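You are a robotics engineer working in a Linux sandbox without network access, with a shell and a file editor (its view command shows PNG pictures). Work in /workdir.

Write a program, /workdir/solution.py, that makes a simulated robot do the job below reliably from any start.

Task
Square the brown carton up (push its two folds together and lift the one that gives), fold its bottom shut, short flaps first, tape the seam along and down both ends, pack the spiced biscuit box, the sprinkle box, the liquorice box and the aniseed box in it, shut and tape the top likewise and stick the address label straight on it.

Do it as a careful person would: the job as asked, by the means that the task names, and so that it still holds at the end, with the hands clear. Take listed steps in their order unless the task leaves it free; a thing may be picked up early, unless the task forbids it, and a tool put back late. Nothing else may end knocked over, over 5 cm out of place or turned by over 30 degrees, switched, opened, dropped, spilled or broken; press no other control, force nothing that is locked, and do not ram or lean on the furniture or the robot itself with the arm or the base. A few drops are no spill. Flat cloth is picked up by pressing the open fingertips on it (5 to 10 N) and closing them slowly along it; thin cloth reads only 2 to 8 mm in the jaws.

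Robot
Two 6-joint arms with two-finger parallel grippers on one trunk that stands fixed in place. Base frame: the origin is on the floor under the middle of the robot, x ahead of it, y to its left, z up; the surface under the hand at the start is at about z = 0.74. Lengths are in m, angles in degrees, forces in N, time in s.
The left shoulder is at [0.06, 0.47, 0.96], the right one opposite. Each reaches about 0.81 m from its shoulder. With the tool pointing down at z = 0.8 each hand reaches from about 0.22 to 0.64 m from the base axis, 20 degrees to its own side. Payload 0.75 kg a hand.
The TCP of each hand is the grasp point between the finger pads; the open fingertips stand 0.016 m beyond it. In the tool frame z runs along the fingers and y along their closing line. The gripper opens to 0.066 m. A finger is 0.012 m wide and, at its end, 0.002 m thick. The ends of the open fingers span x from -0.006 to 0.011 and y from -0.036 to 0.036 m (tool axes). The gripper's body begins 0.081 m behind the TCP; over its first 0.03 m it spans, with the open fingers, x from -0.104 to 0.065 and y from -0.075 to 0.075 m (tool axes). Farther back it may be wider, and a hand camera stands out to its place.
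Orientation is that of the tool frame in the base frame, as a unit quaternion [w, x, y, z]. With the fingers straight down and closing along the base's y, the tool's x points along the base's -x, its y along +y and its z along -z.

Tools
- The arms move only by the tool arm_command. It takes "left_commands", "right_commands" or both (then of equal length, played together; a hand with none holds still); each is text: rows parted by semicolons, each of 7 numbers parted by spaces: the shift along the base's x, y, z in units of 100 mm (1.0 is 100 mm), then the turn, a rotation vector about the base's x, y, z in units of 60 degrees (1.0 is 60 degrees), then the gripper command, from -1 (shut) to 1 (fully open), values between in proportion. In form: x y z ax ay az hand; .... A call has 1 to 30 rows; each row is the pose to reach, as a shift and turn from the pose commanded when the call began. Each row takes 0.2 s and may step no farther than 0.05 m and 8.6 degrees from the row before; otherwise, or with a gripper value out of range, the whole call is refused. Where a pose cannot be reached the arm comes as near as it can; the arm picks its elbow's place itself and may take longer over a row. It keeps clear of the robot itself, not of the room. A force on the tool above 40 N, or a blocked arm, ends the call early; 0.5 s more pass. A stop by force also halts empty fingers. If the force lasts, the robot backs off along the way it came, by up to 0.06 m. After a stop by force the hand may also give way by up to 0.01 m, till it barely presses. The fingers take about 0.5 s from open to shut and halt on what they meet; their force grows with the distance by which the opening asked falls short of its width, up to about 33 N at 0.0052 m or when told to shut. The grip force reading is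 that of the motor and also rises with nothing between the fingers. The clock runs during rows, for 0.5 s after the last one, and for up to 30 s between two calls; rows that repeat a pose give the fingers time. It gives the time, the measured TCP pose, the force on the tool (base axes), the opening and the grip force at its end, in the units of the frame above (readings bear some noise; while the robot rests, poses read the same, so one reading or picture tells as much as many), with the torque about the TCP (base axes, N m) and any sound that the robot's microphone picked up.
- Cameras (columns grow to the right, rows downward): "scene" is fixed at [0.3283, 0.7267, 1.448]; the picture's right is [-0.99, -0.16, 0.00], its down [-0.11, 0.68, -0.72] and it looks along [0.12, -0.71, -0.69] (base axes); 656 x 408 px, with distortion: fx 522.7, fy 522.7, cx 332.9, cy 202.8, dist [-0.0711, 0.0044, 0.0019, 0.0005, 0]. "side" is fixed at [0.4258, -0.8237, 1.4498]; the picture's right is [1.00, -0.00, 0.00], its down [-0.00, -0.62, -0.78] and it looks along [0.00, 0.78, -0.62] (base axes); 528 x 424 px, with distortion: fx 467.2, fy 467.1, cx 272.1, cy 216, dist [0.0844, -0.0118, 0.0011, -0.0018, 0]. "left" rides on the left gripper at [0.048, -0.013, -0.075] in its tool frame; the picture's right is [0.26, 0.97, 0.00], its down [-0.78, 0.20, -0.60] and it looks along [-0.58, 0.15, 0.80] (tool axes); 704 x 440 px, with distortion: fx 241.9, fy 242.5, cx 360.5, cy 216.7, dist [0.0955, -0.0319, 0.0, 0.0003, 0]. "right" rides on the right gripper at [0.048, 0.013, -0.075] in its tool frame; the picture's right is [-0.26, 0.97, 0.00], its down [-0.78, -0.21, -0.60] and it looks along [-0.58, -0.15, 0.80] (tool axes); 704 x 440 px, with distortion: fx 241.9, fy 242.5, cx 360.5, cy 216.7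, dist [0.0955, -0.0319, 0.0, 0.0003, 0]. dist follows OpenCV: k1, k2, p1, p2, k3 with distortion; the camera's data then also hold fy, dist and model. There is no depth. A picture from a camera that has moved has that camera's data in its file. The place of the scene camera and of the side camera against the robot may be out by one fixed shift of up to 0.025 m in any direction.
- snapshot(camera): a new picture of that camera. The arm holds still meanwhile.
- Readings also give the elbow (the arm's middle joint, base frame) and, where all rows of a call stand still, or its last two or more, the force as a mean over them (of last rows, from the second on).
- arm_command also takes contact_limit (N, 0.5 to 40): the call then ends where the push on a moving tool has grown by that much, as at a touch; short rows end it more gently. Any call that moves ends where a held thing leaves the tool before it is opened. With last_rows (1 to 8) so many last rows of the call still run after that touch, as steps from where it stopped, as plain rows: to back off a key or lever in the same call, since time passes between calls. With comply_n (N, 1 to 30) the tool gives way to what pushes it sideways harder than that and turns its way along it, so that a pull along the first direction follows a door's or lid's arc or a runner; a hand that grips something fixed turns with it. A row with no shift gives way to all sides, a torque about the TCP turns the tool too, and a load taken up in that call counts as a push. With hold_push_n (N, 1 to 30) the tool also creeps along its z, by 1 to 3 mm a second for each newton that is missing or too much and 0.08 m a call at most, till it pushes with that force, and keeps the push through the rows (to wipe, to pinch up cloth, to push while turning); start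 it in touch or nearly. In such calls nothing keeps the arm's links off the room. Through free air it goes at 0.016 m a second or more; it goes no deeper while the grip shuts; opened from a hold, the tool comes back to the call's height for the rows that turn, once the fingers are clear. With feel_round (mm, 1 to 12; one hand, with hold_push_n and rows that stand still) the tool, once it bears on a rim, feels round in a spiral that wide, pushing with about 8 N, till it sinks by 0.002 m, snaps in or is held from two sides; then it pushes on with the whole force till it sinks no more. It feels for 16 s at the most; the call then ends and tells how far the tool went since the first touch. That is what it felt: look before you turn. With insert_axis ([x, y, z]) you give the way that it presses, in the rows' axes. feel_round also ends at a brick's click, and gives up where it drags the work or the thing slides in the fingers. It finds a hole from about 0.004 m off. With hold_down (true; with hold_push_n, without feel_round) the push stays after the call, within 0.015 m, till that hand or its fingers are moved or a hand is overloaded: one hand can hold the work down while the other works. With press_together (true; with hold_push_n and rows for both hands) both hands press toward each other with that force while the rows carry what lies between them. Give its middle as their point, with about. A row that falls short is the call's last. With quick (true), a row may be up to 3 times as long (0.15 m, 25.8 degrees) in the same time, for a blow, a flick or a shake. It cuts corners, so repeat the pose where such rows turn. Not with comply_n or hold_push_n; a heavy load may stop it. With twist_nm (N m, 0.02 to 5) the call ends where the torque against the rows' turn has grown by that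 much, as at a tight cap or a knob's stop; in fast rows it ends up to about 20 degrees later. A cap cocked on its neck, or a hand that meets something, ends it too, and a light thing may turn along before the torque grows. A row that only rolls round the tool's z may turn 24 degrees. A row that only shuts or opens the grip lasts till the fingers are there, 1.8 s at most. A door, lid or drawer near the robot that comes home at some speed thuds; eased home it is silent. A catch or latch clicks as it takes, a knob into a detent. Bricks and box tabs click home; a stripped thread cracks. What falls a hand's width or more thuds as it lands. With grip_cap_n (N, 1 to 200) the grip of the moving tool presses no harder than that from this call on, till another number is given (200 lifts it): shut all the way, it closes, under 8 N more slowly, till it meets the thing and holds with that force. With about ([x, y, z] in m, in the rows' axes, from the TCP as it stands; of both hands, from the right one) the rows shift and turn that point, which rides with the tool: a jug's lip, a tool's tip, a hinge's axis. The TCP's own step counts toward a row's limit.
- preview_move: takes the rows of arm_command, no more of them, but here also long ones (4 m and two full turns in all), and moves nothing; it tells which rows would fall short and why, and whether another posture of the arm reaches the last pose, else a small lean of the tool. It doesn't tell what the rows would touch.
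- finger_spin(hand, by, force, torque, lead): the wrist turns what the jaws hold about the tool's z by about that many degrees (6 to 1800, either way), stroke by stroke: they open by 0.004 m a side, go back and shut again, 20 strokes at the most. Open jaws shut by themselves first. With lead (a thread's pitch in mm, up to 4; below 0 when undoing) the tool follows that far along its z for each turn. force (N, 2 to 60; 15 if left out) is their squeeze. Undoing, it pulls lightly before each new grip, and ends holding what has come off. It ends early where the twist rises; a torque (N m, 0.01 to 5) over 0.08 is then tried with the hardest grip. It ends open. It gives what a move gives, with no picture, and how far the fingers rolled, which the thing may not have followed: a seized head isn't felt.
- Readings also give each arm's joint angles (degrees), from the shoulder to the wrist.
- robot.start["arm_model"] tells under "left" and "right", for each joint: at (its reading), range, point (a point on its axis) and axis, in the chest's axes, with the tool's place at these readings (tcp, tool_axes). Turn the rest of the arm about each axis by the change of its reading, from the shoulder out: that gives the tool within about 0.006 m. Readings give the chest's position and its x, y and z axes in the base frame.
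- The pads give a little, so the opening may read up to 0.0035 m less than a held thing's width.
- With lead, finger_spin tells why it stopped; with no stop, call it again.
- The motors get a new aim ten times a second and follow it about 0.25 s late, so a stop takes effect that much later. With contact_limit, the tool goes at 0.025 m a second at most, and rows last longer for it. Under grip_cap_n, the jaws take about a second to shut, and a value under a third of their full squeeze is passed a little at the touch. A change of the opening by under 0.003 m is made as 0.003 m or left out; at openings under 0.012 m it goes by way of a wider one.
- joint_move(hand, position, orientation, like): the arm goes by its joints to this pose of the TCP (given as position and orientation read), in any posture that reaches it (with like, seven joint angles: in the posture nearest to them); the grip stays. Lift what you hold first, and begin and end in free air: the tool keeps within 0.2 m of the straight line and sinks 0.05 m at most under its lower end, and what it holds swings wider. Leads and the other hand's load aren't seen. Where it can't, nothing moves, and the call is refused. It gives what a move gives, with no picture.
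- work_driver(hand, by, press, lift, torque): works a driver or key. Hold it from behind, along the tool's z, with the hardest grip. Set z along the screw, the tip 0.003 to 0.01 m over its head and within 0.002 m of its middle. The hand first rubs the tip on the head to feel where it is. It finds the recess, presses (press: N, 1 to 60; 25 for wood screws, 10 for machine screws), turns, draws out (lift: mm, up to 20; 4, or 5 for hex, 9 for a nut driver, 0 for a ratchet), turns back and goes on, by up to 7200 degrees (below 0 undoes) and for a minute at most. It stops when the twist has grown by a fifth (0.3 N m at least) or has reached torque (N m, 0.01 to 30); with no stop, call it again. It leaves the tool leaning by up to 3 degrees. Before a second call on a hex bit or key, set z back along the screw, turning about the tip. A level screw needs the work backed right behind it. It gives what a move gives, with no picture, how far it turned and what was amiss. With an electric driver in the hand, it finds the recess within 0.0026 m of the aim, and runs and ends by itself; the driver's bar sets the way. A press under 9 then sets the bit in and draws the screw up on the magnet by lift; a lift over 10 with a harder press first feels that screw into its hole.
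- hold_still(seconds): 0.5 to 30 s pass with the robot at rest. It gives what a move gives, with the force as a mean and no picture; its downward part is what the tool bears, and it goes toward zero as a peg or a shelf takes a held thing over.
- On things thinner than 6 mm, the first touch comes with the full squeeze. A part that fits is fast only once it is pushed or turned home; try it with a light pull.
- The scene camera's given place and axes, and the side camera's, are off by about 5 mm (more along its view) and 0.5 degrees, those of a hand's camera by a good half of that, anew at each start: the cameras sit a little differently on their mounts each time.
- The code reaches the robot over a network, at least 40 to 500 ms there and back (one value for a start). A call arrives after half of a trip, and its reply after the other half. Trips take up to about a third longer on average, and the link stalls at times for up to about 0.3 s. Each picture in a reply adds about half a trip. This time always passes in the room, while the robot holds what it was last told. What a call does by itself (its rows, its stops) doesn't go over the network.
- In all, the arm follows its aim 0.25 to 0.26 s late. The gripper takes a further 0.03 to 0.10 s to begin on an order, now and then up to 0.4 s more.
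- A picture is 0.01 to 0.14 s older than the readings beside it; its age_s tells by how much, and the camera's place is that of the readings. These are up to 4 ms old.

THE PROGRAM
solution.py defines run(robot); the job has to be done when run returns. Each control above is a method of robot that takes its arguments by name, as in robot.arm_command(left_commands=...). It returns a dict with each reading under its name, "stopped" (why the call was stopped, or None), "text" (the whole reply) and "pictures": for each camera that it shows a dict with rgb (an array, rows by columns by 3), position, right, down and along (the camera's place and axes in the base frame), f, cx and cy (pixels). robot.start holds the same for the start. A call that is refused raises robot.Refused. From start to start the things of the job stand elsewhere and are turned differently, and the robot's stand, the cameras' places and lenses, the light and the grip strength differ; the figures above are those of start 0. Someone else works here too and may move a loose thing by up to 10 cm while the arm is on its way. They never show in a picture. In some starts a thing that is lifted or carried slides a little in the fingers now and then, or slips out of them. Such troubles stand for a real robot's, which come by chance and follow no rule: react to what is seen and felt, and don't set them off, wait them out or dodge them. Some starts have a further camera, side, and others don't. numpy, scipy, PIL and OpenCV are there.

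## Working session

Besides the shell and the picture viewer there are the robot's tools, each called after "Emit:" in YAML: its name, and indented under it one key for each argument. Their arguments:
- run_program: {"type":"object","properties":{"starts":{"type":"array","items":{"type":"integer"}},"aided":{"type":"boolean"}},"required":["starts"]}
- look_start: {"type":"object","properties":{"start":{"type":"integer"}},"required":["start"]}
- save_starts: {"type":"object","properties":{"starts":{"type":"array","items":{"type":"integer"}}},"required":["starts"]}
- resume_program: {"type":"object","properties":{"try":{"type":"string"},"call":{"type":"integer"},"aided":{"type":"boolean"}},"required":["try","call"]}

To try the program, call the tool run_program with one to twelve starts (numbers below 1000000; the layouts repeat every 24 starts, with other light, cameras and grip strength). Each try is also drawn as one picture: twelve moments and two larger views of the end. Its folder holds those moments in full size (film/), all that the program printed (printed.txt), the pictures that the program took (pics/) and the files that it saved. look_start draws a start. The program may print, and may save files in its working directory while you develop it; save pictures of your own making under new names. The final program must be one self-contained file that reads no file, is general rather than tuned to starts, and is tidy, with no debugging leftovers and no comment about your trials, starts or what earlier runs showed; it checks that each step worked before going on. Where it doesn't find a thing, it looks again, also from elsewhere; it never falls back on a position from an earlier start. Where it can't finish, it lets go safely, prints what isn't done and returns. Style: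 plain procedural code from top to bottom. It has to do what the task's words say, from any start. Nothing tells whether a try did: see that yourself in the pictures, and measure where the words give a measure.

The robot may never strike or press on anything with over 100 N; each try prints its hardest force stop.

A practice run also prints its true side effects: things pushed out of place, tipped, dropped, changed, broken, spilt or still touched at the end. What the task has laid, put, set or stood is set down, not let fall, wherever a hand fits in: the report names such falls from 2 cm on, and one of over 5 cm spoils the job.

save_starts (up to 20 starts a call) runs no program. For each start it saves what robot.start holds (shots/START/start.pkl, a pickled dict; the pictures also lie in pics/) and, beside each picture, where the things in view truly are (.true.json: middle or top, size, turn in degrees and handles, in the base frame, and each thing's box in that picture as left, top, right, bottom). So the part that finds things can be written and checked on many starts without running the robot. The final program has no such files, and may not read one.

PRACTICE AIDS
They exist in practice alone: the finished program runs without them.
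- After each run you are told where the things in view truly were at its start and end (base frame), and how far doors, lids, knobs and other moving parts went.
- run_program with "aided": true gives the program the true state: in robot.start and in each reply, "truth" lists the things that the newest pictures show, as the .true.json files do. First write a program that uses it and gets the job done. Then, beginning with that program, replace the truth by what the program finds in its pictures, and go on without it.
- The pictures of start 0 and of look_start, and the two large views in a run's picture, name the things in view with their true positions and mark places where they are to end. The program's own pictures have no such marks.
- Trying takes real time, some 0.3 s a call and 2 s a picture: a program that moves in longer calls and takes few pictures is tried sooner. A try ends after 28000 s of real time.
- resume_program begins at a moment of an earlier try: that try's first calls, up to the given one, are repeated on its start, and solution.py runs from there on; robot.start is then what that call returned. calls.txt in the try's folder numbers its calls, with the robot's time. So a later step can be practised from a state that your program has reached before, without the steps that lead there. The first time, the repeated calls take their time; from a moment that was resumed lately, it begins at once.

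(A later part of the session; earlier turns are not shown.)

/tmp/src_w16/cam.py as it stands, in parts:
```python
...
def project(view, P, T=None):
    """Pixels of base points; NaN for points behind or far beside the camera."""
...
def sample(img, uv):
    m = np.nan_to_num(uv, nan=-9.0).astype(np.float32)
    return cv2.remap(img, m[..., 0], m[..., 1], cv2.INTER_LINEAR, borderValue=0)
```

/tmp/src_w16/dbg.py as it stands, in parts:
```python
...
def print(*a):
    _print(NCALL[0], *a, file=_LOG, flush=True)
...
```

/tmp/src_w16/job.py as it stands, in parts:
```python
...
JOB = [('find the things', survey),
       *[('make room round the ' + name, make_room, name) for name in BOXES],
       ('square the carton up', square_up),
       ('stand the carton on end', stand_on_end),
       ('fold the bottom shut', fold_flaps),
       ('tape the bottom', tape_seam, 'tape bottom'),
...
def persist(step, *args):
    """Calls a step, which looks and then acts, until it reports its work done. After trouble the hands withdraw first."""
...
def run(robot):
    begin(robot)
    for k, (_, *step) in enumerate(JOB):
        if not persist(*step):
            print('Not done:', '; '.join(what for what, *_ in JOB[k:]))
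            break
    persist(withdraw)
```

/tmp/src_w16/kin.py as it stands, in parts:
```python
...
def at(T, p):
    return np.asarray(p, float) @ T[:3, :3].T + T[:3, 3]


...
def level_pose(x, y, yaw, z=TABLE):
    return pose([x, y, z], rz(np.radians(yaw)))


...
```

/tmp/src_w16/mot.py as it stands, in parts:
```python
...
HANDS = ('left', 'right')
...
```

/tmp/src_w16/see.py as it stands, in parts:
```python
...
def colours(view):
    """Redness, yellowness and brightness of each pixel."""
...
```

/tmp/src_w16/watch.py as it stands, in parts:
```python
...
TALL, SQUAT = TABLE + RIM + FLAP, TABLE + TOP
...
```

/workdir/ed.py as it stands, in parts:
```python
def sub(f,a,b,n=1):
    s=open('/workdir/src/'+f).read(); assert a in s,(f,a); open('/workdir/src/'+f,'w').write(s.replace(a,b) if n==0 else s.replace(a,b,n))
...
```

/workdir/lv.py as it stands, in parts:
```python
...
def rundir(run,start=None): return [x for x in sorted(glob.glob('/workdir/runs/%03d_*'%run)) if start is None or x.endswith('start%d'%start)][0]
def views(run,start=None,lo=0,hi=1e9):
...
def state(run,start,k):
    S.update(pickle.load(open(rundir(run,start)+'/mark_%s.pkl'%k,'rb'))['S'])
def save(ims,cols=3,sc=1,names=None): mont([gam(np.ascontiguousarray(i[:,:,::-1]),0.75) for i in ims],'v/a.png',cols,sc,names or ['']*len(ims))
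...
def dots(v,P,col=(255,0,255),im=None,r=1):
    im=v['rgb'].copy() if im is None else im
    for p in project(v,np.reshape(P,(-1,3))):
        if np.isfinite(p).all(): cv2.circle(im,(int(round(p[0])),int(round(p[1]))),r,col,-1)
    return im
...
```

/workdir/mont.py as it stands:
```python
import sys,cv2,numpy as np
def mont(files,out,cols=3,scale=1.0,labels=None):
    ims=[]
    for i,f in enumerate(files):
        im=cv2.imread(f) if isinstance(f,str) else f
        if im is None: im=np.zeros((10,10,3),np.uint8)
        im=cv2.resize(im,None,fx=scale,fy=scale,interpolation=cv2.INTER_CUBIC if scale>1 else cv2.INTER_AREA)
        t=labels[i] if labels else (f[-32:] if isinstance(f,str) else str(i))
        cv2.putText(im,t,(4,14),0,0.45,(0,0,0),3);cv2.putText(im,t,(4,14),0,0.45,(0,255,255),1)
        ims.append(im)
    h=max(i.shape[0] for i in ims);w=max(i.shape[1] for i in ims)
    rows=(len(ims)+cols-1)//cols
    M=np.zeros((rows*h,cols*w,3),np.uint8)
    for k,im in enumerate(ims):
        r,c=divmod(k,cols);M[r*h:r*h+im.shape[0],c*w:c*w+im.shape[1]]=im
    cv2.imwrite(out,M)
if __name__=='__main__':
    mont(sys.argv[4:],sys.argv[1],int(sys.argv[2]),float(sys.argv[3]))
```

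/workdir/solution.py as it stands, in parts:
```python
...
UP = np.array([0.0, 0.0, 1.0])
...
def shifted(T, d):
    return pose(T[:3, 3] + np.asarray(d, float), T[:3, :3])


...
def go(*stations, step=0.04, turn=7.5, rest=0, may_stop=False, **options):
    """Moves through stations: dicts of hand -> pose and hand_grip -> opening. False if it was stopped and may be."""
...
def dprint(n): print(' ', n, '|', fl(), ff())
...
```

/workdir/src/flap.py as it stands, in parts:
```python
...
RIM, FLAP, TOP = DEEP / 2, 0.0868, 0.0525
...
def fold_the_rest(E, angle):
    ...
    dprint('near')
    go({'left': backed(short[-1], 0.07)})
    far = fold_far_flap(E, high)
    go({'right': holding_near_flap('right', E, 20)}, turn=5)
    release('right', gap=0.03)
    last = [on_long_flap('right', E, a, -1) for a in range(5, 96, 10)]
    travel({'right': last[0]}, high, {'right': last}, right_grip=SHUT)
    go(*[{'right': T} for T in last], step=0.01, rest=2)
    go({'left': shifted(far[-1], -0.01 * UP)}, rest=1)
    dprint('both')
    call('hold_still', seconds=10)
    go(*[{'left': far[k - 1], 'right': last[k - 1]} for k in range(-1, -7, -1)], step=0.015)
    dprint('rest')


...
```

```bash
cd /workdir && awk '$1>=295 && $1<=350 && $2=="."' runs/139_start36/log.txt | cut -c1-90 | awk 'NR%3==0'; cat > t1.py <<'EOF'
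from lv import *
state(139,36,8)
V=[v for v in views(139,36,363,365) if v['camera'] in HANDS]
E=level_pose(0.383,-0.098,47,TALL)
P=at(E,np.array([(x,y,TOP) for y in np.linspace(-.11,.11,23) for x in (-.012,.012,-.055,.055)]))
save([dots(v,P,r=0) for v in V],2,1.0)
for v in V:
    y=sample(colours(v)[1],project(v,P.reshape(23,4,3)));print(np.round(y[:,:2].min(1)-np.median(y[:,2:]),2)); print(np.round(y[:,:2].T,2))
EOF
python3 t1.py; grep -h "cover" runs/134_*/log.txt | awk '{print $3,$4,$5}' | tr '\n' ';'
```

```text
298    . 5 -127 -74 | -3 -138 -85 | 5 -139 -84 | 328 -162 F-5 M-0.34 
301    . 8 -115 -74 | 0 -136 -86 | 7 -140 -85 | 328 -162 F-5 M-0.61 
304    . 7 -107 -24 | -1 -129 -39 | 9 -140 -41 | 328 -162 F-9 M-0.84 rip
307    . 8 -109 23 | 1 -114 12 | 12 -116 11 | 328 -162 F-7 M-0.08 
310    . 5 -102 22 | 1 -100 12 | 11 -100 13 | 328 -162 F-3 M0.08 
313    . 3 -96 10 | 2 -98 10 | 12 -98 11 | 328 -162 F1 M0.29 rip
316    . -1 -39 2 | 2 -41 9 | 13 -39 11 | 328 -162 F4 M0.38 
321    . -2 80 6 | -1 80 12 | 10 82 11 | 330 -160 F0 M-0.04 
334    . 1 112 6 | -0 107 11 | 9 107 11 | 330 -160 F0 M-0.43 rip
337    . 1 124 6 | -4 126 5 | 6 125 5 | 330 -160 F-2 M0.01 
340    . 5 113 -0 | -1 131 -16 | 8 132 -17 | 330 -160 F-5 M0.62 
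343    . 7 108 -68 | 1 128 -75 | 9 132 -82 | 330 -160 F-2 M0.66 
346    . 6 112 -44 | -1 125 -58 | 6 133 -65 | 330 -160 F-5 M0.47 snap
[ 0.35  0.38  0.33  0.12  0.   -0.02 -0.01  0.17  0.44  0.49  0.49  0.49  0.49  0.51  0.51  0.52  0.52  0.55  0.54  0.54  0.53  0.53  0.51]
[[0.69 0.73 0.76 0.51 0.35 0.32 0.33 0.51 0.82 0.83 0.83 0.83 0.83 0.85 0.85 0.89 0.86 0.89 0.88 0.88 0.9  0.89 0.89]
 [0.69 0.72 0.67 0.46 0.35 0.33 0.37 0.57 0.78 0.84 0.84 0.84 0.89 0.89 0.91 0.86 0.9  0.9  0.88 0.89 0.87 0.87 0.85]]
[ 0.09  0.03  0.   -0.   -0.01 -0.   -0.01 -0.08 -0.08 -0.09 -0.08 -0.07 -0.05 -0.04 -0.02  0.    0.01  0.01 -0.01 -0.02 -0.01 -0.   -0.01]
[[0.41 0.35 0.32 0.32 0.31 0.31 0.3  0.24 0.23 0.22 0.23 0.25 0.27 0.29 0.33 0.35 0.35 0.33 0.31 0.3  0.31 0.31 0.31]
 [0.6  0.55 0.44 0.32 0.3  0.32 0.3  0.29 0.32 0.28 0.27 0.28 0.27 0.28 0.29 0.32 0.32 0.34 0.35 0.33 0.33 0.34 0.31]]
0.00 0 0;0.00 0 0;0.00 0 0;0.00 0 0;0.00 0 0;0.00 0 0;0.00 0 0;0.00 0 0;0.00 0 0;0.00 0 0;0.00 0 0;0.00 0 0;0.00 0 45;0.00 0 45;1.00 45 45;1.00 45 45;0.78 45 45;1.00 45 45;1.00 45 45;1.00 45 45;1.00 45 45;1.00 35 45;1.00 45 45;1.00 45 45;1.00 40 45;1.00 45 45;1.00 45 45;1.00 35 45;1.00 45 45;0.96 45 45;1.00 45 45;1.00 45 45;1.00 35 45;1.00 45 45;1.00 45 45;1.00 45 45;
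```

View /workdir/v/a.png

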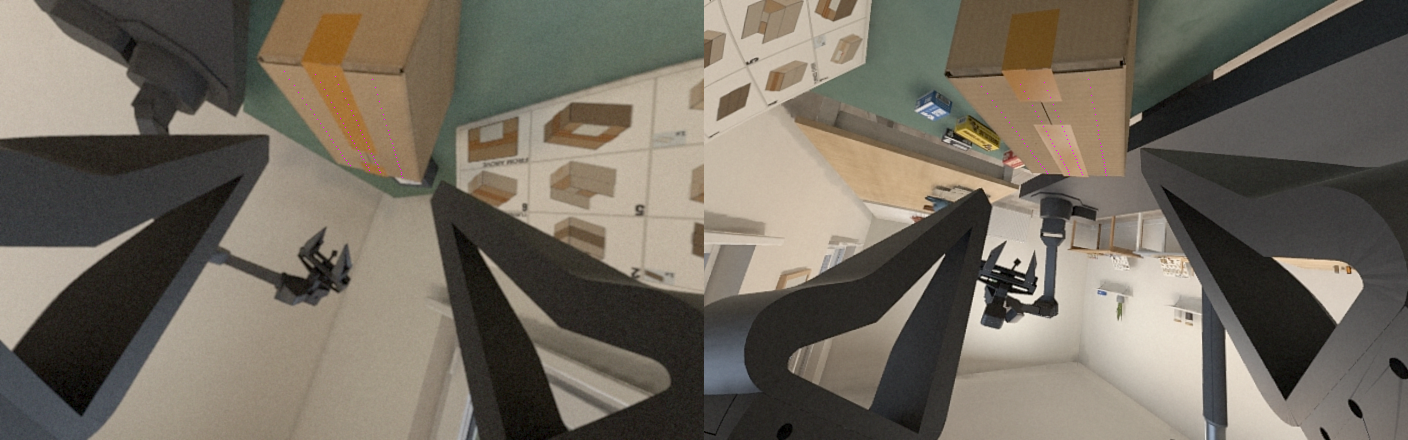

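```bash
cd /workdir && awk '$1>=305 && $1<=321 && $2=="."' runs/139_start36/log.txt | cut -c1-90; echo; for f in runs/12[45]_*/log.txt runs/134_*/log.txt; do awk -v f=$f '$2=="." && /snap/ && $8<100 {print substr(f,6,12), $0}' $f; done | cut -c1-100; grep -h "held 0" runs/12[45]_*/log.txt runs/134_*/log.txt | wc -l
```

```text
305    . 7 -107 9 | -3 -129 -7 | 5 -139 -9 | 328 -162 F-7 M-0.87 rip
306    . 9 -108 16 | 2 -121 6 | 12 -132 5 | 328 -162 F-6 M-0.27 rip
307    . 8 -109 23 | 1 -114 12 | 12 -116 11 | 328 -162 F-7 M-0.08 
308    . 7 -110 30 | 1 -113 19 | 12 -113 20 | 328 -162 F-7 M0.02 
309    . 6 -102 30 | 2 -101 19 | 10 -103 18 | 328 -162 F-3 M0.07 
310    . 5 -102 22 | 1 -100 12 | 11 -100 13 | 328 -162 F-3 M0.08 
311    . 4 -100 18 | 2 -100 10 | 11 -101 10 | 328 -162 F-1 M0.13 
312    . 4 -98 14 | 2 -99 10 | 9 -100 10 | 328 -162 F0 M0.22 
313    . 3 -96 10 | 2 -98 10 | 12 -98 11 | 328 -162 F1 M0.29 rip
314    . 1 -94 6 | 2 -96 10 | 12 -97 11 | 328 -162 F3 M0.34 
315    . 0 -92 2 | 2 -93 10 | 12 -94 11 | 328 -162 F4 M0.42 
316    . -1 -39 2 | 2 -41 9 | 13 -39 11 | 328 -162 F4 M0.38 
319    . -2 21 2 | -1 21 9 | 10 24 11 | 328 -162 F4 M0.41 snap, rip, rip
320    . -2 80 2 | -0 79 9 | 12 79 10 | 328 -162 F2 M0.42 rip, rip
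321    . -2 80 6 | -1 80 12 | 10 82 11 | 330 -160 F0 M-0.04 

124_start28/ 579    . 9 -88 -24 | -0 -115 -39 | -5 -138 -46 | 441 25 F-9 M-1.01 rip, snap, rip
124_start29/ 665    . 9 -101 -26 | -2 -128 -38 | 1 -137 -41 | 448 1 F-8 M-0.75 rip, snap, rip
124_start30/ 277    . 2 -94 14 | 2 -95 12 | -2 -95 10 | 325 -161 F2 M0.19 snap, rip
124_start30/ 595    . 7 -88 -24 | -0 -114 -37 | -7 -138 -45 | 444 2 F-9 M-1.00 rip, snap, rip
124_start32/ 571    . 8 -104 -26 | -1 -130 -39 | 11 -141 -42 | 444 11 F-9 M-0.89 rip, snap, rip
124_start32/ 583    . -1 80 13 | -3 80 10 | 8 80 11 | 444 11 F-4 M0.19 snap, rip
124_start34/ 230    . 3 -80 10 | 3 -79 11 | 12 -78 11 | 323 -164 F3 M0.33 snap, rip
124_start34/ 662    . 10 -106 -29 | 0 -132 -40 | 11 -139 -43 | 437 46 F-9 M-0.78 rip, snap, rip
124_start35/ 611    . 10 -96 -23 | -2 -124 -40 | 6 -140 -47 | 447 49 F-8 M-0.81 rip, snap, rip
124_start41/ 615    . 6 -95 -23 | -1 -116 -37 | -3 -138 -43 | 463 -33 F-7 M-0.83 rip, snap, rip
125_start25/ 721    . 5 -95 -24 | -2 -116 -38 | -3 -136 -46 | 452 -37 F-8 M-0.85 rip, snap, rip
125_start27/ 571    . 8 -110 -23 | -1 -132 -37 | 2 -139 -41 | 444 -21 F-8 M-0.86 rip, rip, snap, rip
125_start31/ 736    . 8 -108 -25 | 0 -130 -39 | 6 -140 -43 | 503 -34 F-8 M-0.78 rip, snap, rip
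125_start37/ 678    . 7 -104 -24 | -1 -125 -38 | -11 -140 -44 | 444 -24 F-9 M-0.77 rip, snap, rip
125_start37/ 784    . 6 -109 -23 | -2 -127 -35 | 6 -140 -43 | 445 -25 F-8 M-0.74 rip, snap, rip
125_start38/ 559    . 7 -105 -23 | -2 -130 -36 | -1 -140 -41 | 446 -11 F-9 M-0.85 rip, snap, rip
125_start39/ 633    . 6 -104 -25 | -3 -126 -38 | -4 -137 -42 | 442 -41 F-8 M-0.92 rip, snap, rip
125_start40/ 678    . 11 -102 -30 | -2 -129 -41 | -2 -139 -47 | 441 64 F-9 M-0.77 rip, snap, rip
125_start46/ 688    . 10 -107 -24 | -1 -132 -40 | 12 -139 -45 | 446 46 F-9 M-0.79 rip, snap, rip
125_start47/ 673    . 6 -109 -21 | -3 -128 -32 | -0 -138 -37 | 444 -36 F-8 M-0.77 rip, snap, rip
134_start36/ 1001    . 1 20 7 | 1 17 10 | 6 16 9 | 322 -175 F3 M0.32 snap
134_start36/ 1128    . 3 -96 7 | 3 -95 12 | 12 -95 10 | 332 -167 F4 M0.40 snap, rip
134_start43/ 587    . 8 -105 -26 | -0 -128 -39 | 2 -137 -44 | 439 -35 F-10 M-0.86 rip, snap, rip
134_start45/ 303    . -1 79 8 | -1 79 9 | 8 75 10 | 323 -167 F-0 M0.25 snap, rip
134_start45/ 719    . 6 -104 -26 | -3 -128 -38 | 6 -139 -42 | 443 -37 F-9 M-0.97 rip, snap, rip
134_start48/ 757    . 7 -108 -24 | -3 -130 -35 | -5 -139 -43 | 446 -32 F-8 M-0.67 rip, snap, rip
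134_start50/ 596    . 6 -105 -22 | -4 -128 -37 | -1 -139 -40 | 442 -32 F-9 M-0.81 rip, snap, rip
134_start52/ 642    . 10 -111 -24 | 1 -131 -40 | 4 -138 -41 | 441 25 F-9 M-0.79 rip, snap, rip
134_start54/ 579    . 8 -102 -24 | -1 -127 -38 | -2 -140 -41 | 442 3 F-8 M-0.93 rip, snap, rip
134_start56/ 655    . 7 -102 -25 | -3 -124 -38 | -8 -139 -44 | 446 1 F-9 M-0.76 rip, snap, rip
134_start57/ 586    . 10 -109 11 | -0 -131 -6 | 2 -139 -10 | 444 45 F-8 M-0.61 snap, rip
134_start66/ 590    . 7 -103 -23 | -2 -127 -36 | 1 -139 -43 | 453 -3 F-8 M-0.76 rip, snap, rip
134_start68/ 726    . 7 -108 -22 | -1 -130 -33 | 4 -138 -39 | 440 -31 F-9 M-0.81 rip, snap, rip
77
```

```bash
cd /workdir && for s in 43 57; do awk '/== 15/{f=1} f && $2=="."' runs/134_start$s/log.txt | cut -c1-90 | awk 'NR>=7 && NR<=13 || /-6[0-9] \|/ || / 1[0-9][0-9] -[0-9]* \|/' | head -24; echo; done; cat > t1.py <<'EOF'
from lv import *
import re
ims=[]
for s in (43,57):
    L=open(rundir(134,s)+'/log.txt').read().split('\n')
    n=[int(l.split()[0]) for l in L if ' cover ' in l]
    for k in (n[0],n[-1]):
        V=[v for v in views(134,s,k-2,k) if v['camera'] in HANDS]
        ims+=[v['rgb'][0:220,200:480] for v in V]
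save(ims,4,1.2)
EOF
python3 t1.py
```

```text
584    . 7 -113 -76 | -1 -136 -84 | -1 -136 -87 | 439 -35 F-6 M-0.63 rip
585    . 8 -109 -76 | -1 -133 -84 | -2 -137 -87 | 439 -35 F-5 M-0.69 
586    . 8 -105 -76 | 0 -130 -85 | 0 -138 -90 | 439 -35 F-6 M-0.74 
587    . 8 -105 -26 | -0 -128 -39 | 2 -137 -44 | 439 -35 F-10 M-0.86 rip, snap, rip
588    . 9 -105 7 | -0 -128 -6 | 2 -137 -12 | 439 -35 F-9 M-0.90 rip
589    . 9 -106 14 | 2 -126 5 | 5 -134 -1 | 439 -35 F-6 M-0.56 rip
590    . 7 -107 21 | 1 -120 12 | 3 -130 5 | 439 -35 F-7 M-0.31 
619    . 2 133 -4 | -3 136 -12 | -3 134 -10 | 439 -35 F-3 M0.23 
620    . 4 123 -4 | -2 133 -21 | -2 134 -23 | 439 -35 F-5 M0.62 rip
621    . 5 118 -4 | -1 133 -20 | -2 134 -22 | 439 -35 F-6 M0.70 
622    . 6 118 -32 | 1 133 -40 | -2 133 -41 | 439 -35 F-2 M0.57 
623    . 5 118 -67 | -0 131 -74 | -3 134 -77 | 439 -35 F1 M0.84 rip, snap, rip
624    . 5 122 -45 | -1 131 -61 | -2 134 -65 | 439 -35 F-9 M0.56 
625    . 6 122 -44 | -1 130 -59 | -4 135 -62 | 439 -35 F-7 M0.40 
626    . 6 122 -43 | -1 130 -56 | -3 134 -60 | 439 -35 F-7 M0.34 
627    . 7 122 -42 | -1 133 -56 | -4 137 -58 | 439 -35 F-6 M0.36 snap
628    . 8 162 -37 | 3 162 -43 | 1 166 -46 | 439 -35 F-4 M0.31 

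583    . 8 -113 -71 | -0 -135 -84 | 2 -138 -87 | 444 45 F-6 M-0.61 
584    . 8 -109 -71 | -0 -133 -84 | 3 -140 -88 | 444 45 F-5 M-0.71 rip
585    . 9 -109 -21 | -2 -132 -38 | 2 -137 -42 | 444 45 F-9 M-0.65 rip, rip
586    . 10 -109 11 | -0 -131 -6 | 2 -139 -10 | 444 45 F-8 M-0.61 snap, rip
587    . 10 -110 18 | 1 -130 3 | 4 -139 -3 | 444 45 F-6 M-0.56 rip
588    . 10 -111 25 | 4 -120 13 | 6 -126 9 | 444 45 F-6 M-0.07 
589    . 7 -103 25 | 5 -103 13 | 9 -106 10 | 444 45 F-3 M0.04 
614    . 0 132 1 | -3 136 -6 | -8 132 -7 | 444 45 F-3 M0.20 
615    . 2 122 1 | -3 135 -15 | -5 132 -17 | 444 45 F-6 M0.53 rip
616    . 4 117 1 | -2 134 -17 | -5 131 -19 | 444 45 F-7 M0.61 
617    . 5 112 1 | -0 133 -17 | -5 131 -21 | 444 45 F-7 M0.67 rip
618    . 5 112 -28 | 2 133 -36 | -3 133 -41 | 444 45 F-1 M0.67 rip
619    . 4 112 -67 | 1 132 -71 | -3 131 -77 | 444 45 F3 M1.00 snap, rip
620    . 4 116 -45 | 0 132 -62 | -4 131 -68 | 444 45 F-8 M0.61 
621    . 4 116 -44 | -2 131 -60 | -4 132 -65 | 444 45 F-8 M0.48 
622    . 5 116 -43 | 0 130 -58 | -3 130 -63 | 444 45 F-7 M0.49 
623    . 5 116 -42 | 1 133 -53 | -3 135 -58 | 444 45 F-5 M0.33 snap
624    . 4 156 -37 | 0 156 -43 | -1 158 -48 | 444 45 F-4 M0.26 
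```

View /workdir/v/a.png

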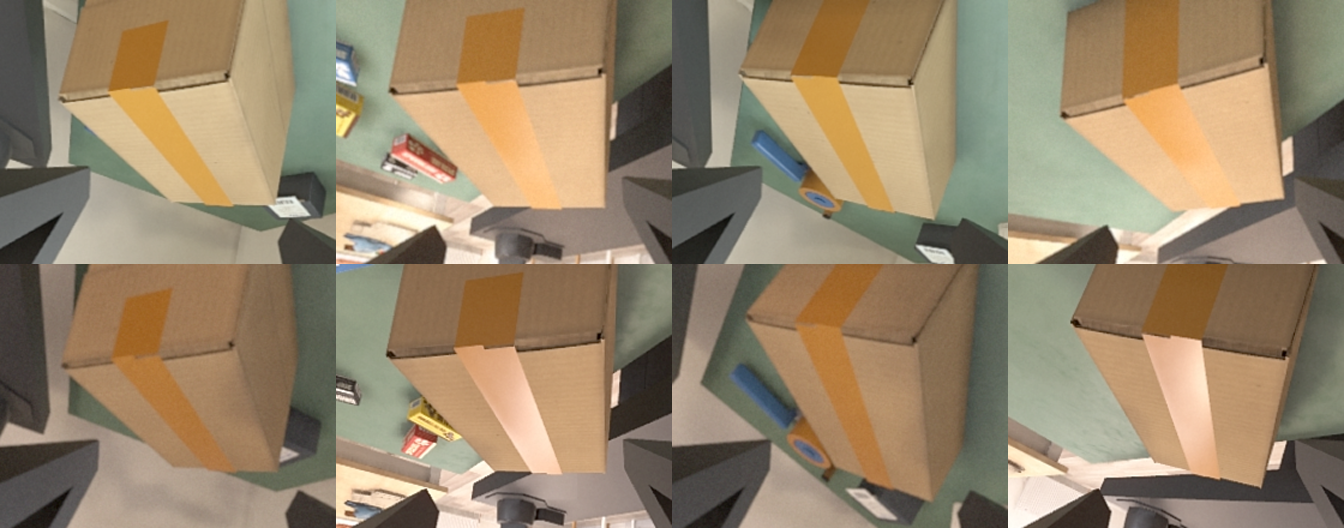

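```bash
cd /workdir && cat src/sq.py; grep -h "STOP.*passed its limit" runs/12[45]_*/log.txt runs/134_*/log.txt | awk '{print $1,$6,$7,$(NF-7),$(NF-6)}' | tr '\n' ';'; grep -h " 142 |" runs/134_*/log.txt | sed -e 's/.*w\([0-9]*\).*F\[/\1 F[/' | tr '\n' ';'
```

```text
# Squaring the carton up

CORNER = {'left': np.array([-0.003, 0, 0.016]), 'right': np.array([0.008, 0, 0.016])}


def pusher(h, y, z, lean):
    """A hand leaning outward with a corner of its fingertips at (y, z) of the lying carton."""
    a = np.radians(lean)
    M = frame([0, MIRROR[h] * np.sin(a), -np.cos(a)], x=[0, 1, 0])
    return pose(np.array([0, y, z]) - M @ CORNER[h], M)


def on_arc(C, angle, squeeze=0.003, down=0.0):
    """Both hands on the two folds while the short walls stand at an angle."""
    t = np.radians(angle)
    left, right = np.interp(angle, [25, 60, 100], [15, 32, 53]), np.interp(angle, [25, 55, 100, 135, 150], [20, 5, -30, -32, -22])
    face, past = np.radians(13 - right), 0.012
    y = -LONG / 2 - SHORT * np.cos(t) - 0.003 * np.sin(t) - past * np.sin(face) + squeeze
    z = 0.005 + SHORT * np.sin(t) - past * np.cos(face) - down
    up = np.interp(angle, [30, 54], [0, 0.005])
    return {'left': C @ pusher('left', LONG / 2 + CARD * np.sin(t) - up * np.cos(t) - squeeze, 0.011 * np.sin(np.radians(left)) + up, left),
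            'right': C @ pusher('right', y, z, right)}


def push_folds(C, height):
    """Pushes the folds together and lifts the upper one. True once the carton has opened."""
    across = C[:3, 1]
    start = {'left': C @ pusher('left', LONG / 2 + 0.008, 0.006, 15), 'right': C @ pusher('right', -LONG / 2 - SHORT - 0.012, height, 20)}
    travel({h: shifted(T, 0.1 * UP) for h, T in start.items()}, 0.88)
    settle({h: shifted(T, 0.1 * UP) for h, T in start.items()}, 0.006)
    go({h: shifted(T, 0.02 * UP) for h, T in start.items()})
    check_carton()
    go(dict(start, left_grip=0.05, right_grip=0.05, step=0.006), rest=1)
    settle(start, 0.001, 3)
    lift, drag, flat, before = 0.0, [], None, None
    for _ in range(60):
        tips = {h: at(inv(C), at(tool(h), CORNER[h])) for h in HANDS}
        span, push = np.linalg.norm((tips['left'] - tips['right'])[1:]), -force('right') @ across
        if span > LONG + SHORT + 0.004:
            drag = drag[-1:] + [np.clip(push, 0, 8)]
        push -= np.mean(drag or [3])
        if span < LONG + SHORT - 0.008 and lift < 0.04:
            return False
        if flat is None and push > 4 and span < LONG + SHORT + 0.004 and before - span < 0.0007:
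            flat = span
        before = span
        if flat and lift > 0.05 and span < flat - 0.005:
            return True
        if flat and (push > 8 or lift < 0.02) and lift < 0.07:
            lift += 0.005 if lift < 0.02 else 0.008
        station = steer({'left': C @ pusher('left', 0, 0, 15), 'right': C @ pusher('right', 0, height + lift, 20)},
                        free=across, limit=0.008 if flat else 0.002)
        station['left'][2, 3] = S['aim']['left'][2, 3] + np.clip((force('left')[2] - 7) / 2500, -0.0015, 0.0015)
        station['left'][:3, 3] -= across * np.clip(tips['left'][1] - LONG / 2, 0, 0.003) * (force('left') @ across < 22)
        station['right'][:3, 3] += across * np.clip(((13 if lift < 0.07 else 19) - push) / 2000, -0.001, 0.002 + lift / 30)
        if not go(station, rest=1, may_stop=True):
            return False
        show('%.0f %.1f %.0f' % (lift * 1000, span * 1000, push), 1)
    return False


def drag(C, goal):
    """Slides the flat carton to a goal under the fingertips of both hands."""
    def pressing(F, heights):
        return {h: F @ pose([-0.02, y, z] - leaning(h, lean[h]) @ [0.008, 0, 0.016], leaning(h, lean[h]))
                for h, y, z in zip(HANDS, (0.06, -0.19), heights)}

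    lean = {'left': np.interp(C[1, 3], [-0.1, 0], [45, 25]), 'right': np.interp(C[1, 3], [0.05, 0.14], [15, 25])}
    way, heights = [between(C, goal, s) for s in np.linspace(0, 1, 2 + int(apart(C, goal) / 0.035))], np.array([0.002, 0.004])
    travel(pressing(C, (0.04, 0.04)), 0.86, {h: [pressing(F, heights)[h] for F in way] for h in HANDS}, left_grip=0.05, right_grip=0.05)
    check_carton()
    expect(goal, 2, STRAIGHT, STRAIGHT)
    go(pressing(C, heights), step=0.007, rest=1)
    for F in [C] + way:
        heights -= np.clip([(15 - force(h)[2]) / 4000 for h in HANDS], -0.003, 0.003)
        go(pressing(F, heights), step=0.012, turn=3, rest=1)
    dprint('dragged %s' % mm(heights))
    go({h: tool(h) for h in HANDS}, pressing(goal, (0.04, 0.04)), step=0.015)


def open_out(C, angle):
    """With both hands on the folds, raises the walls from an angle and bends them well past square so that they stay."""
    D, half = station('open'), max(angle, 55)
    expect(D, 85, STRAIGHT, STRAIGHT)
    go(*[on_arc(C, a, 0.008 if a == angle else 0.005) for a in np.arange(angle, half + 1, 8)], step=0.006)
    dprint('half')
    go(*[on_arc(between(C, D, s), half, 0.005) for s in np.linspace(0, 1, 5)], step=0.012, turn=3)
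    go(*[on_arc(D, a) for a in np.arange(half + 5, 101, 8)], step=0.008)
    go({'right': on_arc(D, 103, 0.003, 0.005)['right']}, step=0.008, rest=2)
    dprint('103')
    left = S['aim']['left']
    go({'left': shifted(left, [0, 0.03, 0.005]), 'step': 0.005},
       {'left': shifted(left, [0, 0.09, 0.15])}, {'left': shifted(left, [0, 0.25, 0.25])})
    go(*[{'right': on_arc(D, a, 0, 0.003)['right']} for a in (112, 120, 126, 132, 137, 142)], step=0.008, rest=2)
    dprint('142')
    go(*[{'right': on_arc(D, a, 0, 0.003)['right']} for a in range(135, 78, -8)], step=0.012)
    go({'right': shifted(S['aim']['right'], [0, -0.04, 0.06])})


def square_up():
    """Drags the flat carton to where both hands reach its folds, and opens it to a tube."""
    C, angle, _ = watch()
    if angle > 70:
        return True
    if angle > 15:
        travel({h: backed(T, 0.03) for h, T in on_arc(C, angle, -0.025).items()}, headroom(), left_grip=0.05, right_grip=0.05)
        go(on_arc(C, angle, -0.025), on_arc(C, angle, 0), step=0.008)
        open_out(C, angle)
    elif apart(C, station('flat')) > 0.03:
        drag(C, station('flat'))
    elif push_folds(C, 0.008):
        open_out(C, 30)
    else:
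        raise RuntimeError('the carton did not open')
    return False
432 6 (left 48 N;274 8 (right 40 N;577 3 (right 45 N;90 7 (right 49 N;274 1 (left 54 N;432 27 (right 40 N;91 7 (right 46 N;96 18 (right 45 N;188 11 (right 45 N;135 F[ 0 -1 -2][ -4 -12  35];135 F[ 0  0 -2][-1 -6 35];135 F[ 0  0 -3][ -4 -12  29];135 F[ 0 -1 -3][2 1 2];135 F[ 0 -2 -3][-1 -8 34];135 F[ 0  0 -3][ 0 -6 33];135 F[ 1  0 -4][-2 -7 32];135 F[ 0 -2 -2][2 1 2];135 F[ 0 -1 -2][ -4 -11  32];135 F[ 0 -1 -3][ 0 -5 34];135 F[ 0 -2 -3][-1 -5 35];
```

```bash
cd /workdir && grep -h "dragged" runs/12[45]_*/log.txt runs/134_*/log.txt | awk '{print $3,$4}' | tr '\n' ';'; echo; cat src/pack.py
```

```text
-5 2;-6 4;-2 2;-6 5;3 5;-3 6;2 3;3 2;-5 1;-11 3;-5 2;-8 6;-13 4;2 4;-11 4;-8 7;-6 1;6 3;-10 1;-1 8;2 3;-10 9;-11 3;-10 0;-1 7;-10 8;-0 6;-8 7;-2 2;2 5;-3 6;2 2;2 3;-4 0;-12 9;1 6;


# Packing

BOXES = {'spiced biscuit box': np.array([0.14, 0.055, 0.04]), 'sprinkle box': np.array([0.11, 0.055, 0.04]),
         'liquorice box': np.array([0.075, 0.05, 0.03]), 'aniseed box': np.array([0.08, 0.045, 0.032])}
SLOTS = dict(zip(BOXES, (0.023, -0.02, 0.024, -0.022)))
PARKING = {'left': ((0.26, 0.6), (0.26, 0.58), (0.42, 0.33)), 'right': ((0.38, 0.56), (-0.3, -0.15), (0.44, -0.2)),
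           'beyond': ((0.58, 0.7), (-0.2, 0.0), (0.62, -0.08))}
GENTLE = 11
DECK = (pose([-0.35, 0, 0]), (1.02, 2.0, 0.86))


@functools.cache
def hand_points(gap):
    """Points on a hand's fingers, rail, cameras and wrist, in the tool frame."""
    fingers = [(x, s * (gap / 2 + y), 0.016 - d) for d in np.linspace(0, 0.085, 8) for s in (1, -1)
               for x in (-0.003 - 0.4 * min(d, 0.05), 0.008 + 0.27 * d) for y in (0, 0.002 + 0.4 * min(d, 0.06))]
    return np.vstack([fingers, lattice((-0.025, 0.025), (-0.075, 0.075), (-0.095, -0.075), 5),
                      lattice((0.03, 0.063), (-0.025, 0.025), (-0.1, -0.072), 3),
                      lattice((-0.12, -0.05), (-0.022, 0.022), (-0.14, -0.095), 3),
                      lattice((-0.033, 0.033), (-0.033, 0.033), (-0.22, -0.1), 4)])


def deck_room(h, T):
    """How far an open hand is from the robot's deck, as the motors reckon it."""
    return min([distance_to(DECK, at(fk(h, q - S['offset'][h][:6]), hand_points(OPEN))).min() for q in postures(h, T)[:1]] or [0])


def can_follow(h, poses, least=6):
    return (max(np.linalg.norm(T[:3, 3] - T[:3, 2] * HAND - SHOULDER[h]) for T in poses) < 0.595
            and any(leeway(h, q, poses) > least for q in postures(h, poses[0])))


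def box_holds(size):
    """Ways to hold a box across its width, the plainest first: the hand in the box's frame, and a roll allowed at the grasp."""
    holds = []
    for lean, roll, along in itertools.product(range(0, 51, 5), (0, -10, 10), (0, size[0] / 2 - 0.018)):
        M = ry(np.radians(lean)) @ frame(-UP, x=[1, 0, 0])
        tip = np.array([along - 0.008 * np.tan(np.radians(lean)), 0, max(size[2] - 0.022, 0.011)])
        holds.append((lean / 5 + abs(roll) / 2 + 5 * (along > 0), pose(tip - M @ [0.003, 0, 0.016], M), roll))
    return [hold[1:] for hold in sorted(holds, key=lambda hold: hold[0])]


def on_box(B, size, hold, roll):
    middle = [0, 0, size[2] / 2]
    return B @ pose(middle, rx(np.radians(roll))) @ inv(pose(middle)) @ hold


def arm_points(h, T):
    """Points on an open hand and on the forearm behind it."""
    forearm = [np.linspace(*fk(h, q, True)[1:], 8) + 0.04 * d for q in postures(h, T)[:1] for d in np.vstack([np.eye(3), -np.eye(3)])]
    return np.vstack([at(T, hand_points(OPEN)), *forearm])


def obstacles():
    """The cuboids round the carton, the label feeder and the board that stands behind them, once they are known."""
    if 'stations' not in S:
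        return []
    board = pose([S['label'][0, 3] + 0.28, 0.05, TABLE]), (0.4, 0.6, 0.35)
    return [carton_solid(*S['maybe'][0]), feeder(), board]


def ways_to_pick(B, size, others, carton):
    """Each hand, box pose and hold with which a box can be taken from among other things."""
    far = max(B[0, 3] + 0.07, 0.65)
    for hold, roll in box_holds(size):
        for h, F in itertools.product(HANDS, (B, B @ pose([0, 0, 0], rz(np.pi)))):
            T = on_box(F, size, hold, roll)
            points, way = at(T, hand_points(OPEN)), [backed(T, 0.09), backed(T, 0.045), T, shifted(T, 0.02 * UP)]
            if (points[:, 0].max() < far and all(distance_to(o, points).min() > 0.004 for o in others) and deck_room(h, T) > 0.004
                    and can_follow(h, way) and min(distance_to(carton, arm_points(h, A)).min() for A in way) > 0.012):
                yield h, F, hold, roll


def slot_level(name):
    """The height of what lies under a box in the carton: the boxes go in two layers of two."""
    k = list(BOXES).index(name)
    return S['boxes'][list(BOXES)[k - 2]][1][2] if k > 1 else 0.0


def way_in(h, E, name, hold):
    """A hand's poses that bring a box down between the flaps to its slot, or None if there is no room."""
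    size, edge, level = S['boxes'][name][1], SLOTS[name], slot_level(name)
    side, M = np.sign(edge), rz(np.radians(-90 * MIRROR[h]))
    for y in (0.04, 0.03, 0.02, 0.01):
        fits = []
        for tilt in range(19, 32, 2):
            roll = ry(np.radians(-tilt * side))
            T = pose(np.array([edge, y, level + CARD - RIM]) + roll @ [side * size[1] / 2, 0, 0], roll @ M) @ hold
            inside = at(T, hand_points(size[1] + 0.008))
            room = [SHORT / 2, LONG / 2] - np.abs(inside[inside[:, 2] < RIM + FLAP + 0.005, :2]).max(0)
            fits.append((min(room[0], 0.008) if room[1] > 0.008 else 0, -tilt, T))
        room, _, T = max(fits)
        way = [pose([0, y, RIM + FLAP + z], M) @ hold for z in (0.015, -0.02)]
        way = [E @ A for A in way + [shifted(T, z * UP) for z in (0.115 - level, 0.02, 0.001)]]
        if room > 0.004 and y - size[0] / 2 > -0.032 and can_follow(h, way):
            return way
    return None


def carton_solid(level, p):
    F = level_pose(*p[:3])
    own = at(inv(F), carton_shape(level)(p).reshape(-1, 3))
    return F @ pose([*(own.max(0) + own.min(0))[:2] / 2, 0]), (*np.ptp(own[:, :2], axis=0), own[:, 2].max())


def other_things(name):
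    """The cuboids round the tape gun, the label feeder and the other boxes that are still to be packed."""
    gun = shifted(S['tape gun'], (TABLE - GUN_LEVEL) * UP), (0.31, 0.13, 0.058)
    return [gun, feeder()] + [box for other, box in S['boxes'].items() if other != name and other not in S['packed']]


def look_for_box(name):
    def find(views):
        return max(find_box(views, name, last), find_box(views, name), key=lambda fit: fit[2])

    last = S['boxes'][name][0]
    S['boxes'][name] = search(name, find, last[:3, 3])


def take_box(name, plan_for):
    """Picks a box up gently, in the plainest way for which there is a plan. Gives hand, hold and plan, or None."""
    B, size = S['boxes'][name]
    for h, F, hold, roll in ways_to_pick(B, size, other_things(name), carton_solid(*S['maybe'][0])):
        plan = plan_for(h, hold)
        if plan is not None:
            break
    else:
        return None
    T = on_box(F, size, hold, roll)
    travel({h: backed(T, 0.09)}, headroom() + 0.03, {h: [T]}, **{h + '_grip': OPEN})
    seen, lying, quality = find_box(look_round(), name, B)
    seen = min(seen, seen @ pose([0, 0, 0], rz(np.pi)), key=lambda A: apart(A, F))
    dprint('box %s %s %.2f %.0f' % (name, h, quality, apart(seen, F) * 1000))
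    if quality < 0.6 or apart(seen, F) > 0.03 or lying[1] != size[1]:
        look_for_box(name)
        raise RuntimeError('the %s is not where it was' % name)
    T = on_box(seen, size, hold, roll)
    go({h: backed(T, 0.045)}, step=0.02, rest=1)
    settle({h: backed(T, 0.045)})
    go({h: T}, step=0.01, rest=1, contact_limit=20)
    go({h + '_grip': SHUT, 'rows': 3}, grip_cap_n=GENTLE, rest=3)
    dprint('gripped %.1f %.1f' % (opening(h) * 1000, S['read'][h + '_finger_force']))
    check_grip(h, size[1])
    S['carried'][h] = {'width': size[1], 'points': at(inv(hold), footprint(pose([0, 0, 0]), size)),
                       'put back': lambda: put_down(h, T @ inv(hold), size, hold)}
    go({h: raised(h, T, T[2, 3] + 0.07)}, step=0.012)
    check_grip(h, size[1])
    return h, hold, plan


def let_go_of_box(h, size):
    check_grip(h, size[1])
    del S['carried'][h]
    go({h + '_grip': min(size[1] + 0.011, OPEN), 'rows': 3}, {h: backed(S['aim'][h], 0.03)}, step=0.008, grip_cap_n=200)


def put_in(h, way, size):
    """Sets a held box down in the carton."""
    travel({h: way[0]}, way[0][2, 3], {h: way})
    settle({h: way[0]}, 0.002)
    check_carton()
    check_grip(h, size[1])
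    go(*[{h: T} for T in way[1:-1]], step=0.015, rest=1)
    dprint('low')
    go({h: way[-1]}, step=0.007, rest=1)
    dprint('down')
    let_go_of_box(h, size)
    go({h: shifted(way[2], 0.01 * UP)}, {h: way[1]}, {h: way[0]}, step=0.02)


def put_down(h, B, size, hold):
    T = B @ hold
    travel({h: shifted(T, 0.06 * UP)}, min(S['aim'][h][2, 3], headroom() + 0.08), {h: [T]})
    go({h: shifted(T, 0.02 * UP), 'step': 0.02}, {h: T}, step=0.007, rest=1)
    let_go_of_box(h, size)
    go({h: backed(T, 0.06)})


def draw_nearer(B, size):
    """Hooks the shut fingers over the far side of a box that lies too far off, and draws its nearer end round toward the shoulder."""
    h = min(HANDS, key=lambda h: np.linalg.norm(B[:3, 3] - SHOULDER[h]))
    out = unit((B[:3, 3] - SHOULDER[h]) * [1, 1, 0])
    signs = np.where(out @ B[:3, :2] > 0, 1, -1)
    edge = at(B, [-signs[0] * (size[0] / 2 - 0.014), signs[1] * size[1] / 2, size[2]])
    pull, turn = -unit(signs[1] * B[:3, 1] + 0.6 * out), 0.2 * signs[0] * signs[1]
    for lean in np.radians(range(15, 46, 5)):
        M = frame(np.tan(lean) * rz(-turn) @ out - UP, x=-UP)
        start = pose(edge - 0.012 * pull - M @ [0.013, 0, -0.004], M)
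        if can_follow(h, [start]):
            break
    start = within_reach(h, start, 0.585)
    way = [pose(edge + 0.05 * s * pull, rz(2 * s * turn)) @ shifted(start, -edge) for s in np.linspace(0, 1, 6)]
    way = [within_reach(h, T, 0.585) for T in way]
    travel({h: shifted(start, 0.03 * UP)}, 0.98, {h: way}, **{h + '_grip': SHUT})
    settle({h: shifted(start, 0.03 * UP)})
    go({h: start}, step=0.006, rest=1)
    dprint('hook %.0f %s' % (np.degrees(lean), mm((tool(h) - start)[:3, 3])))
    go(*[{h: T} for T in way], step=0.006, rest=1)
    dprint('hooked %s' % mm((tool(h) - way[-1])[:3, 3]))
    go({h: within_reach(h, shifted(way[-1], 0.06 * UP - 0.01 * pull))}, step=0.015)


def footprint(B, size):
    return at(B, lattice(*(size[:2, None] * [-0.5, 0.5]), (0.005, 0.005), 6)[::6])


def in_the_way(B, size):
    """Whether a box lies where the carton and the hands are going to be."""
    points, (level, p) = footprint(B, size), S['maybe'][0]
    moves = np.linspace(0, 1, 4) if level == TABLE and p[3] < 15 else [0]
    goal = np.array([*station('flat')[:2, 3], 0, *p[3:]])
    return (((points - S['shift'])[:, :2] < [0.545, 0.225]).all(1).any()
            or any(distance_to(carton_solid(level, p + s * (goal - p)), points).min() < 0.008 * (s > 0) for s in moves))


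def ways_beside(where, name, B, size):
    """The first few ways to take a box while the open carton stands at a station."""
    return itertools.islice(ways_to_pick(B, size, other_things(name), (station(where), (2 * SIDE + 0.02, 2 * END + 0.02, 0.19))), 12)


def packing_station(name, B, size):
    """The station at which the carton is to stand while a box is taken from a place and packed, or None."""
    for where in ('pack', 'pack aside'):
        if any(way_in(h, station(where, SQUAT), name, hold) for h, _, hold, _ in ways_beside(where, name, B, size)):
            return where
    return None


def parking_place(h, name, hold):
    """A free place where a hand can set a box down for later, or None. The right side is free only while packing."""
    (lying, size), solids = S['boxes'][name], other_things(name)
    zone = 'beyond' if h == 'right' and S['maybe'][0][0] != SQUAT else h
    if zone == 'beyond' and lying[1, 3] > -0.04:
        return None
    xs, ys, best = PARKING[zone]
    spots = sorted(itertools.product(np.arange(*xs, 0.02), np.arange(*ys, 0.02)), key=lambda p: np.linalg.norm(np.subtract(p, best)))
    for gap, (x, y), turn in itertools.product((0.04, 0.022), spots, (0, 30, -30, 60, -60, 90)):
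        B = level_pose(x, y, 180 + turn + np.degrees(np.arctan2(y - SHOULDER[h][1], x - SHOULDER[h][0])))
        T, points = B @ hold, footprint(B, size)
        if (x >= clear_of_shoulder(h, B[:3, 3]) - 0.02 and all(distance_to(o, points).min() > gap for o in solids)
                and on_table(footprint(B, size + 0.02)) and (zone == 'right' or not in_the_way(B, size))
                and all(distance_to(o, at(T, hand_points(OPEN))).min() > 0.006 for o in [carton_solid(*S['maybe'][0]), *solids])
                and deck_room(h, T) > 0.006 and can_follow(h, [shifted(T, 0.05 * UP), T])
                and (zone == 'beyond' or packing_station(name, B, size) == 'pack')):
            return B
    return None


def set_aside(name):
    """Moves a box to a free place, or else draws it nearer so that it can be taken."""
    B, size = S['boxes'][name]
    taken = take_box(name, lambda h, hold: parking_place(h, name, hold))
    if taken:
        h, hold, place = taken
        put_down(h, place, size, hold)
        S['boxes'][name] = place, size
    else:
        draw_nearer(B, size)
        look_for_box(name)
        dprint('now %s %.0f' % (mm(S['boxes'][name][0][:2, 3]), yaw_of(S['boxes'][name][0])))


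def make_room(name):
    """Sees that a box is out of the way and can be taken later. One that is left to the right hand is seen to while packing."""
    B, size = S['boxes'][name]
    if not in_the_way(B, size) and (B[1, 3] < 0 or packing_station(name, B, size)
                                    or any(h == 'right' for h, *_ in ways_beside('pack aside', name, B, size))):
        return True
    set_aside(name)
    return False


def colour_inside(view, E, name):
    """The area inside the carton that shows a box's colour, as a share of the box's top."""
    level = slot_level(name) + S['boxes'][name][1][2] - RIM
    uv = project(view, at(E, lattice((-0.075, 0.075), (-0.11, 0.11), (level, level), 30)[::30]))[None]
    red, yellow, bright = colours(view)
    field = BOX_COLOURS[name](view)
    if name == 'liquorice box':
        usual = [np.median(sample(c, uv)) for c in (red, yellow, bright)]
        field = (red < usual[0]) & (yellow < 0.55 * usual[1]) & (bright < usual[2])
    return sample(field * view['clear'], uv).mean() * 0.15 * 0.22 / np.prod(BOXES[name][:2])


def lies_in_carton(E, name, least):
    """Looks into the carton for a box, of whose top at least a share has to show."""
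    travel({'left': sighting('left', at(E, [0, 0.03, 0.25]), at(E, [0, 0.03, -RIM]), 20)}, headroom() + 0.02, left_grip=OPEN)
    share = colour_inside(look('left'), E, name)
    dprint('inside %.2f' % share)
    if share > least:
        S['packed'].append(name)
    return share > least


def pack(name):
    """Puts a box in the carton, by way of a handier place if need be, and looks whether it lies there."""
    E, (B, size) = watch()[0], S['boxes'][name]
    if S.pop('lifted', None) == name and lies_in_carton(E, name, 0.28):
        return True
    clear_of_arm = 'pack aside' if B[1, 3] < 0 else 'fold' if B[1, 3] < 0.2 else 'pack'
    if not bring_to(packing_station(name, B, size) or clear_of_arm, 0.025):
        return False
    S['lifted'] = name
    taken = take_box(name, lambda h, hold: way_in(h, E, name, hold))
    if not taken:
        set_aside(name)
        return False
    h, _, way = taken
    put_in(h, way, size)
    if h == 'right':
        travel({h: REST[h]}, headroom())
    return lies_in_carton(E, name, 0.12)
```

```bash
cd /workdir && cat > e1.py <<'EOF'
from ed import *
sub('sq.py','np.array([0.002, 0.004])','np.array([0.002, 0.007])')
sub('sq.py',"for a in (112, 120, 126, 132, 137, 142)], step=0.008, rest=2)","for a in (112, 120, 126, 132, 137, 141)], step=0.008, rest=2, may_stop=True)")
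sub('job.py','''    for k, (_, *step) in enumerate(JOB):
        if not persist(*step):
            print('Not done:', '; '.join(what for what, *_ in JOB[k:]))
            break
''','''    stuck = False
    for what, step, *args in JOB:
        if stuck or not persist(step, *args):
            print('Not done:', what)
            stuck = stuck or step is not put_gun_home
''')
sub('flap.py','''    go({'left': shifted(far[-1], -0.01 * UP)}, rest=1)
    dprint('both')
''','''    go({'left': shifted(far[-1], -0.01 * UP)}, rest=1)
    dprint('both')
    # Card that is held down for a while springs back less.
''')
EOF
python3 e1.py && python3 build.py final && wc -l solution.py && python3 build.py
```

```text
2237 solution.py
```

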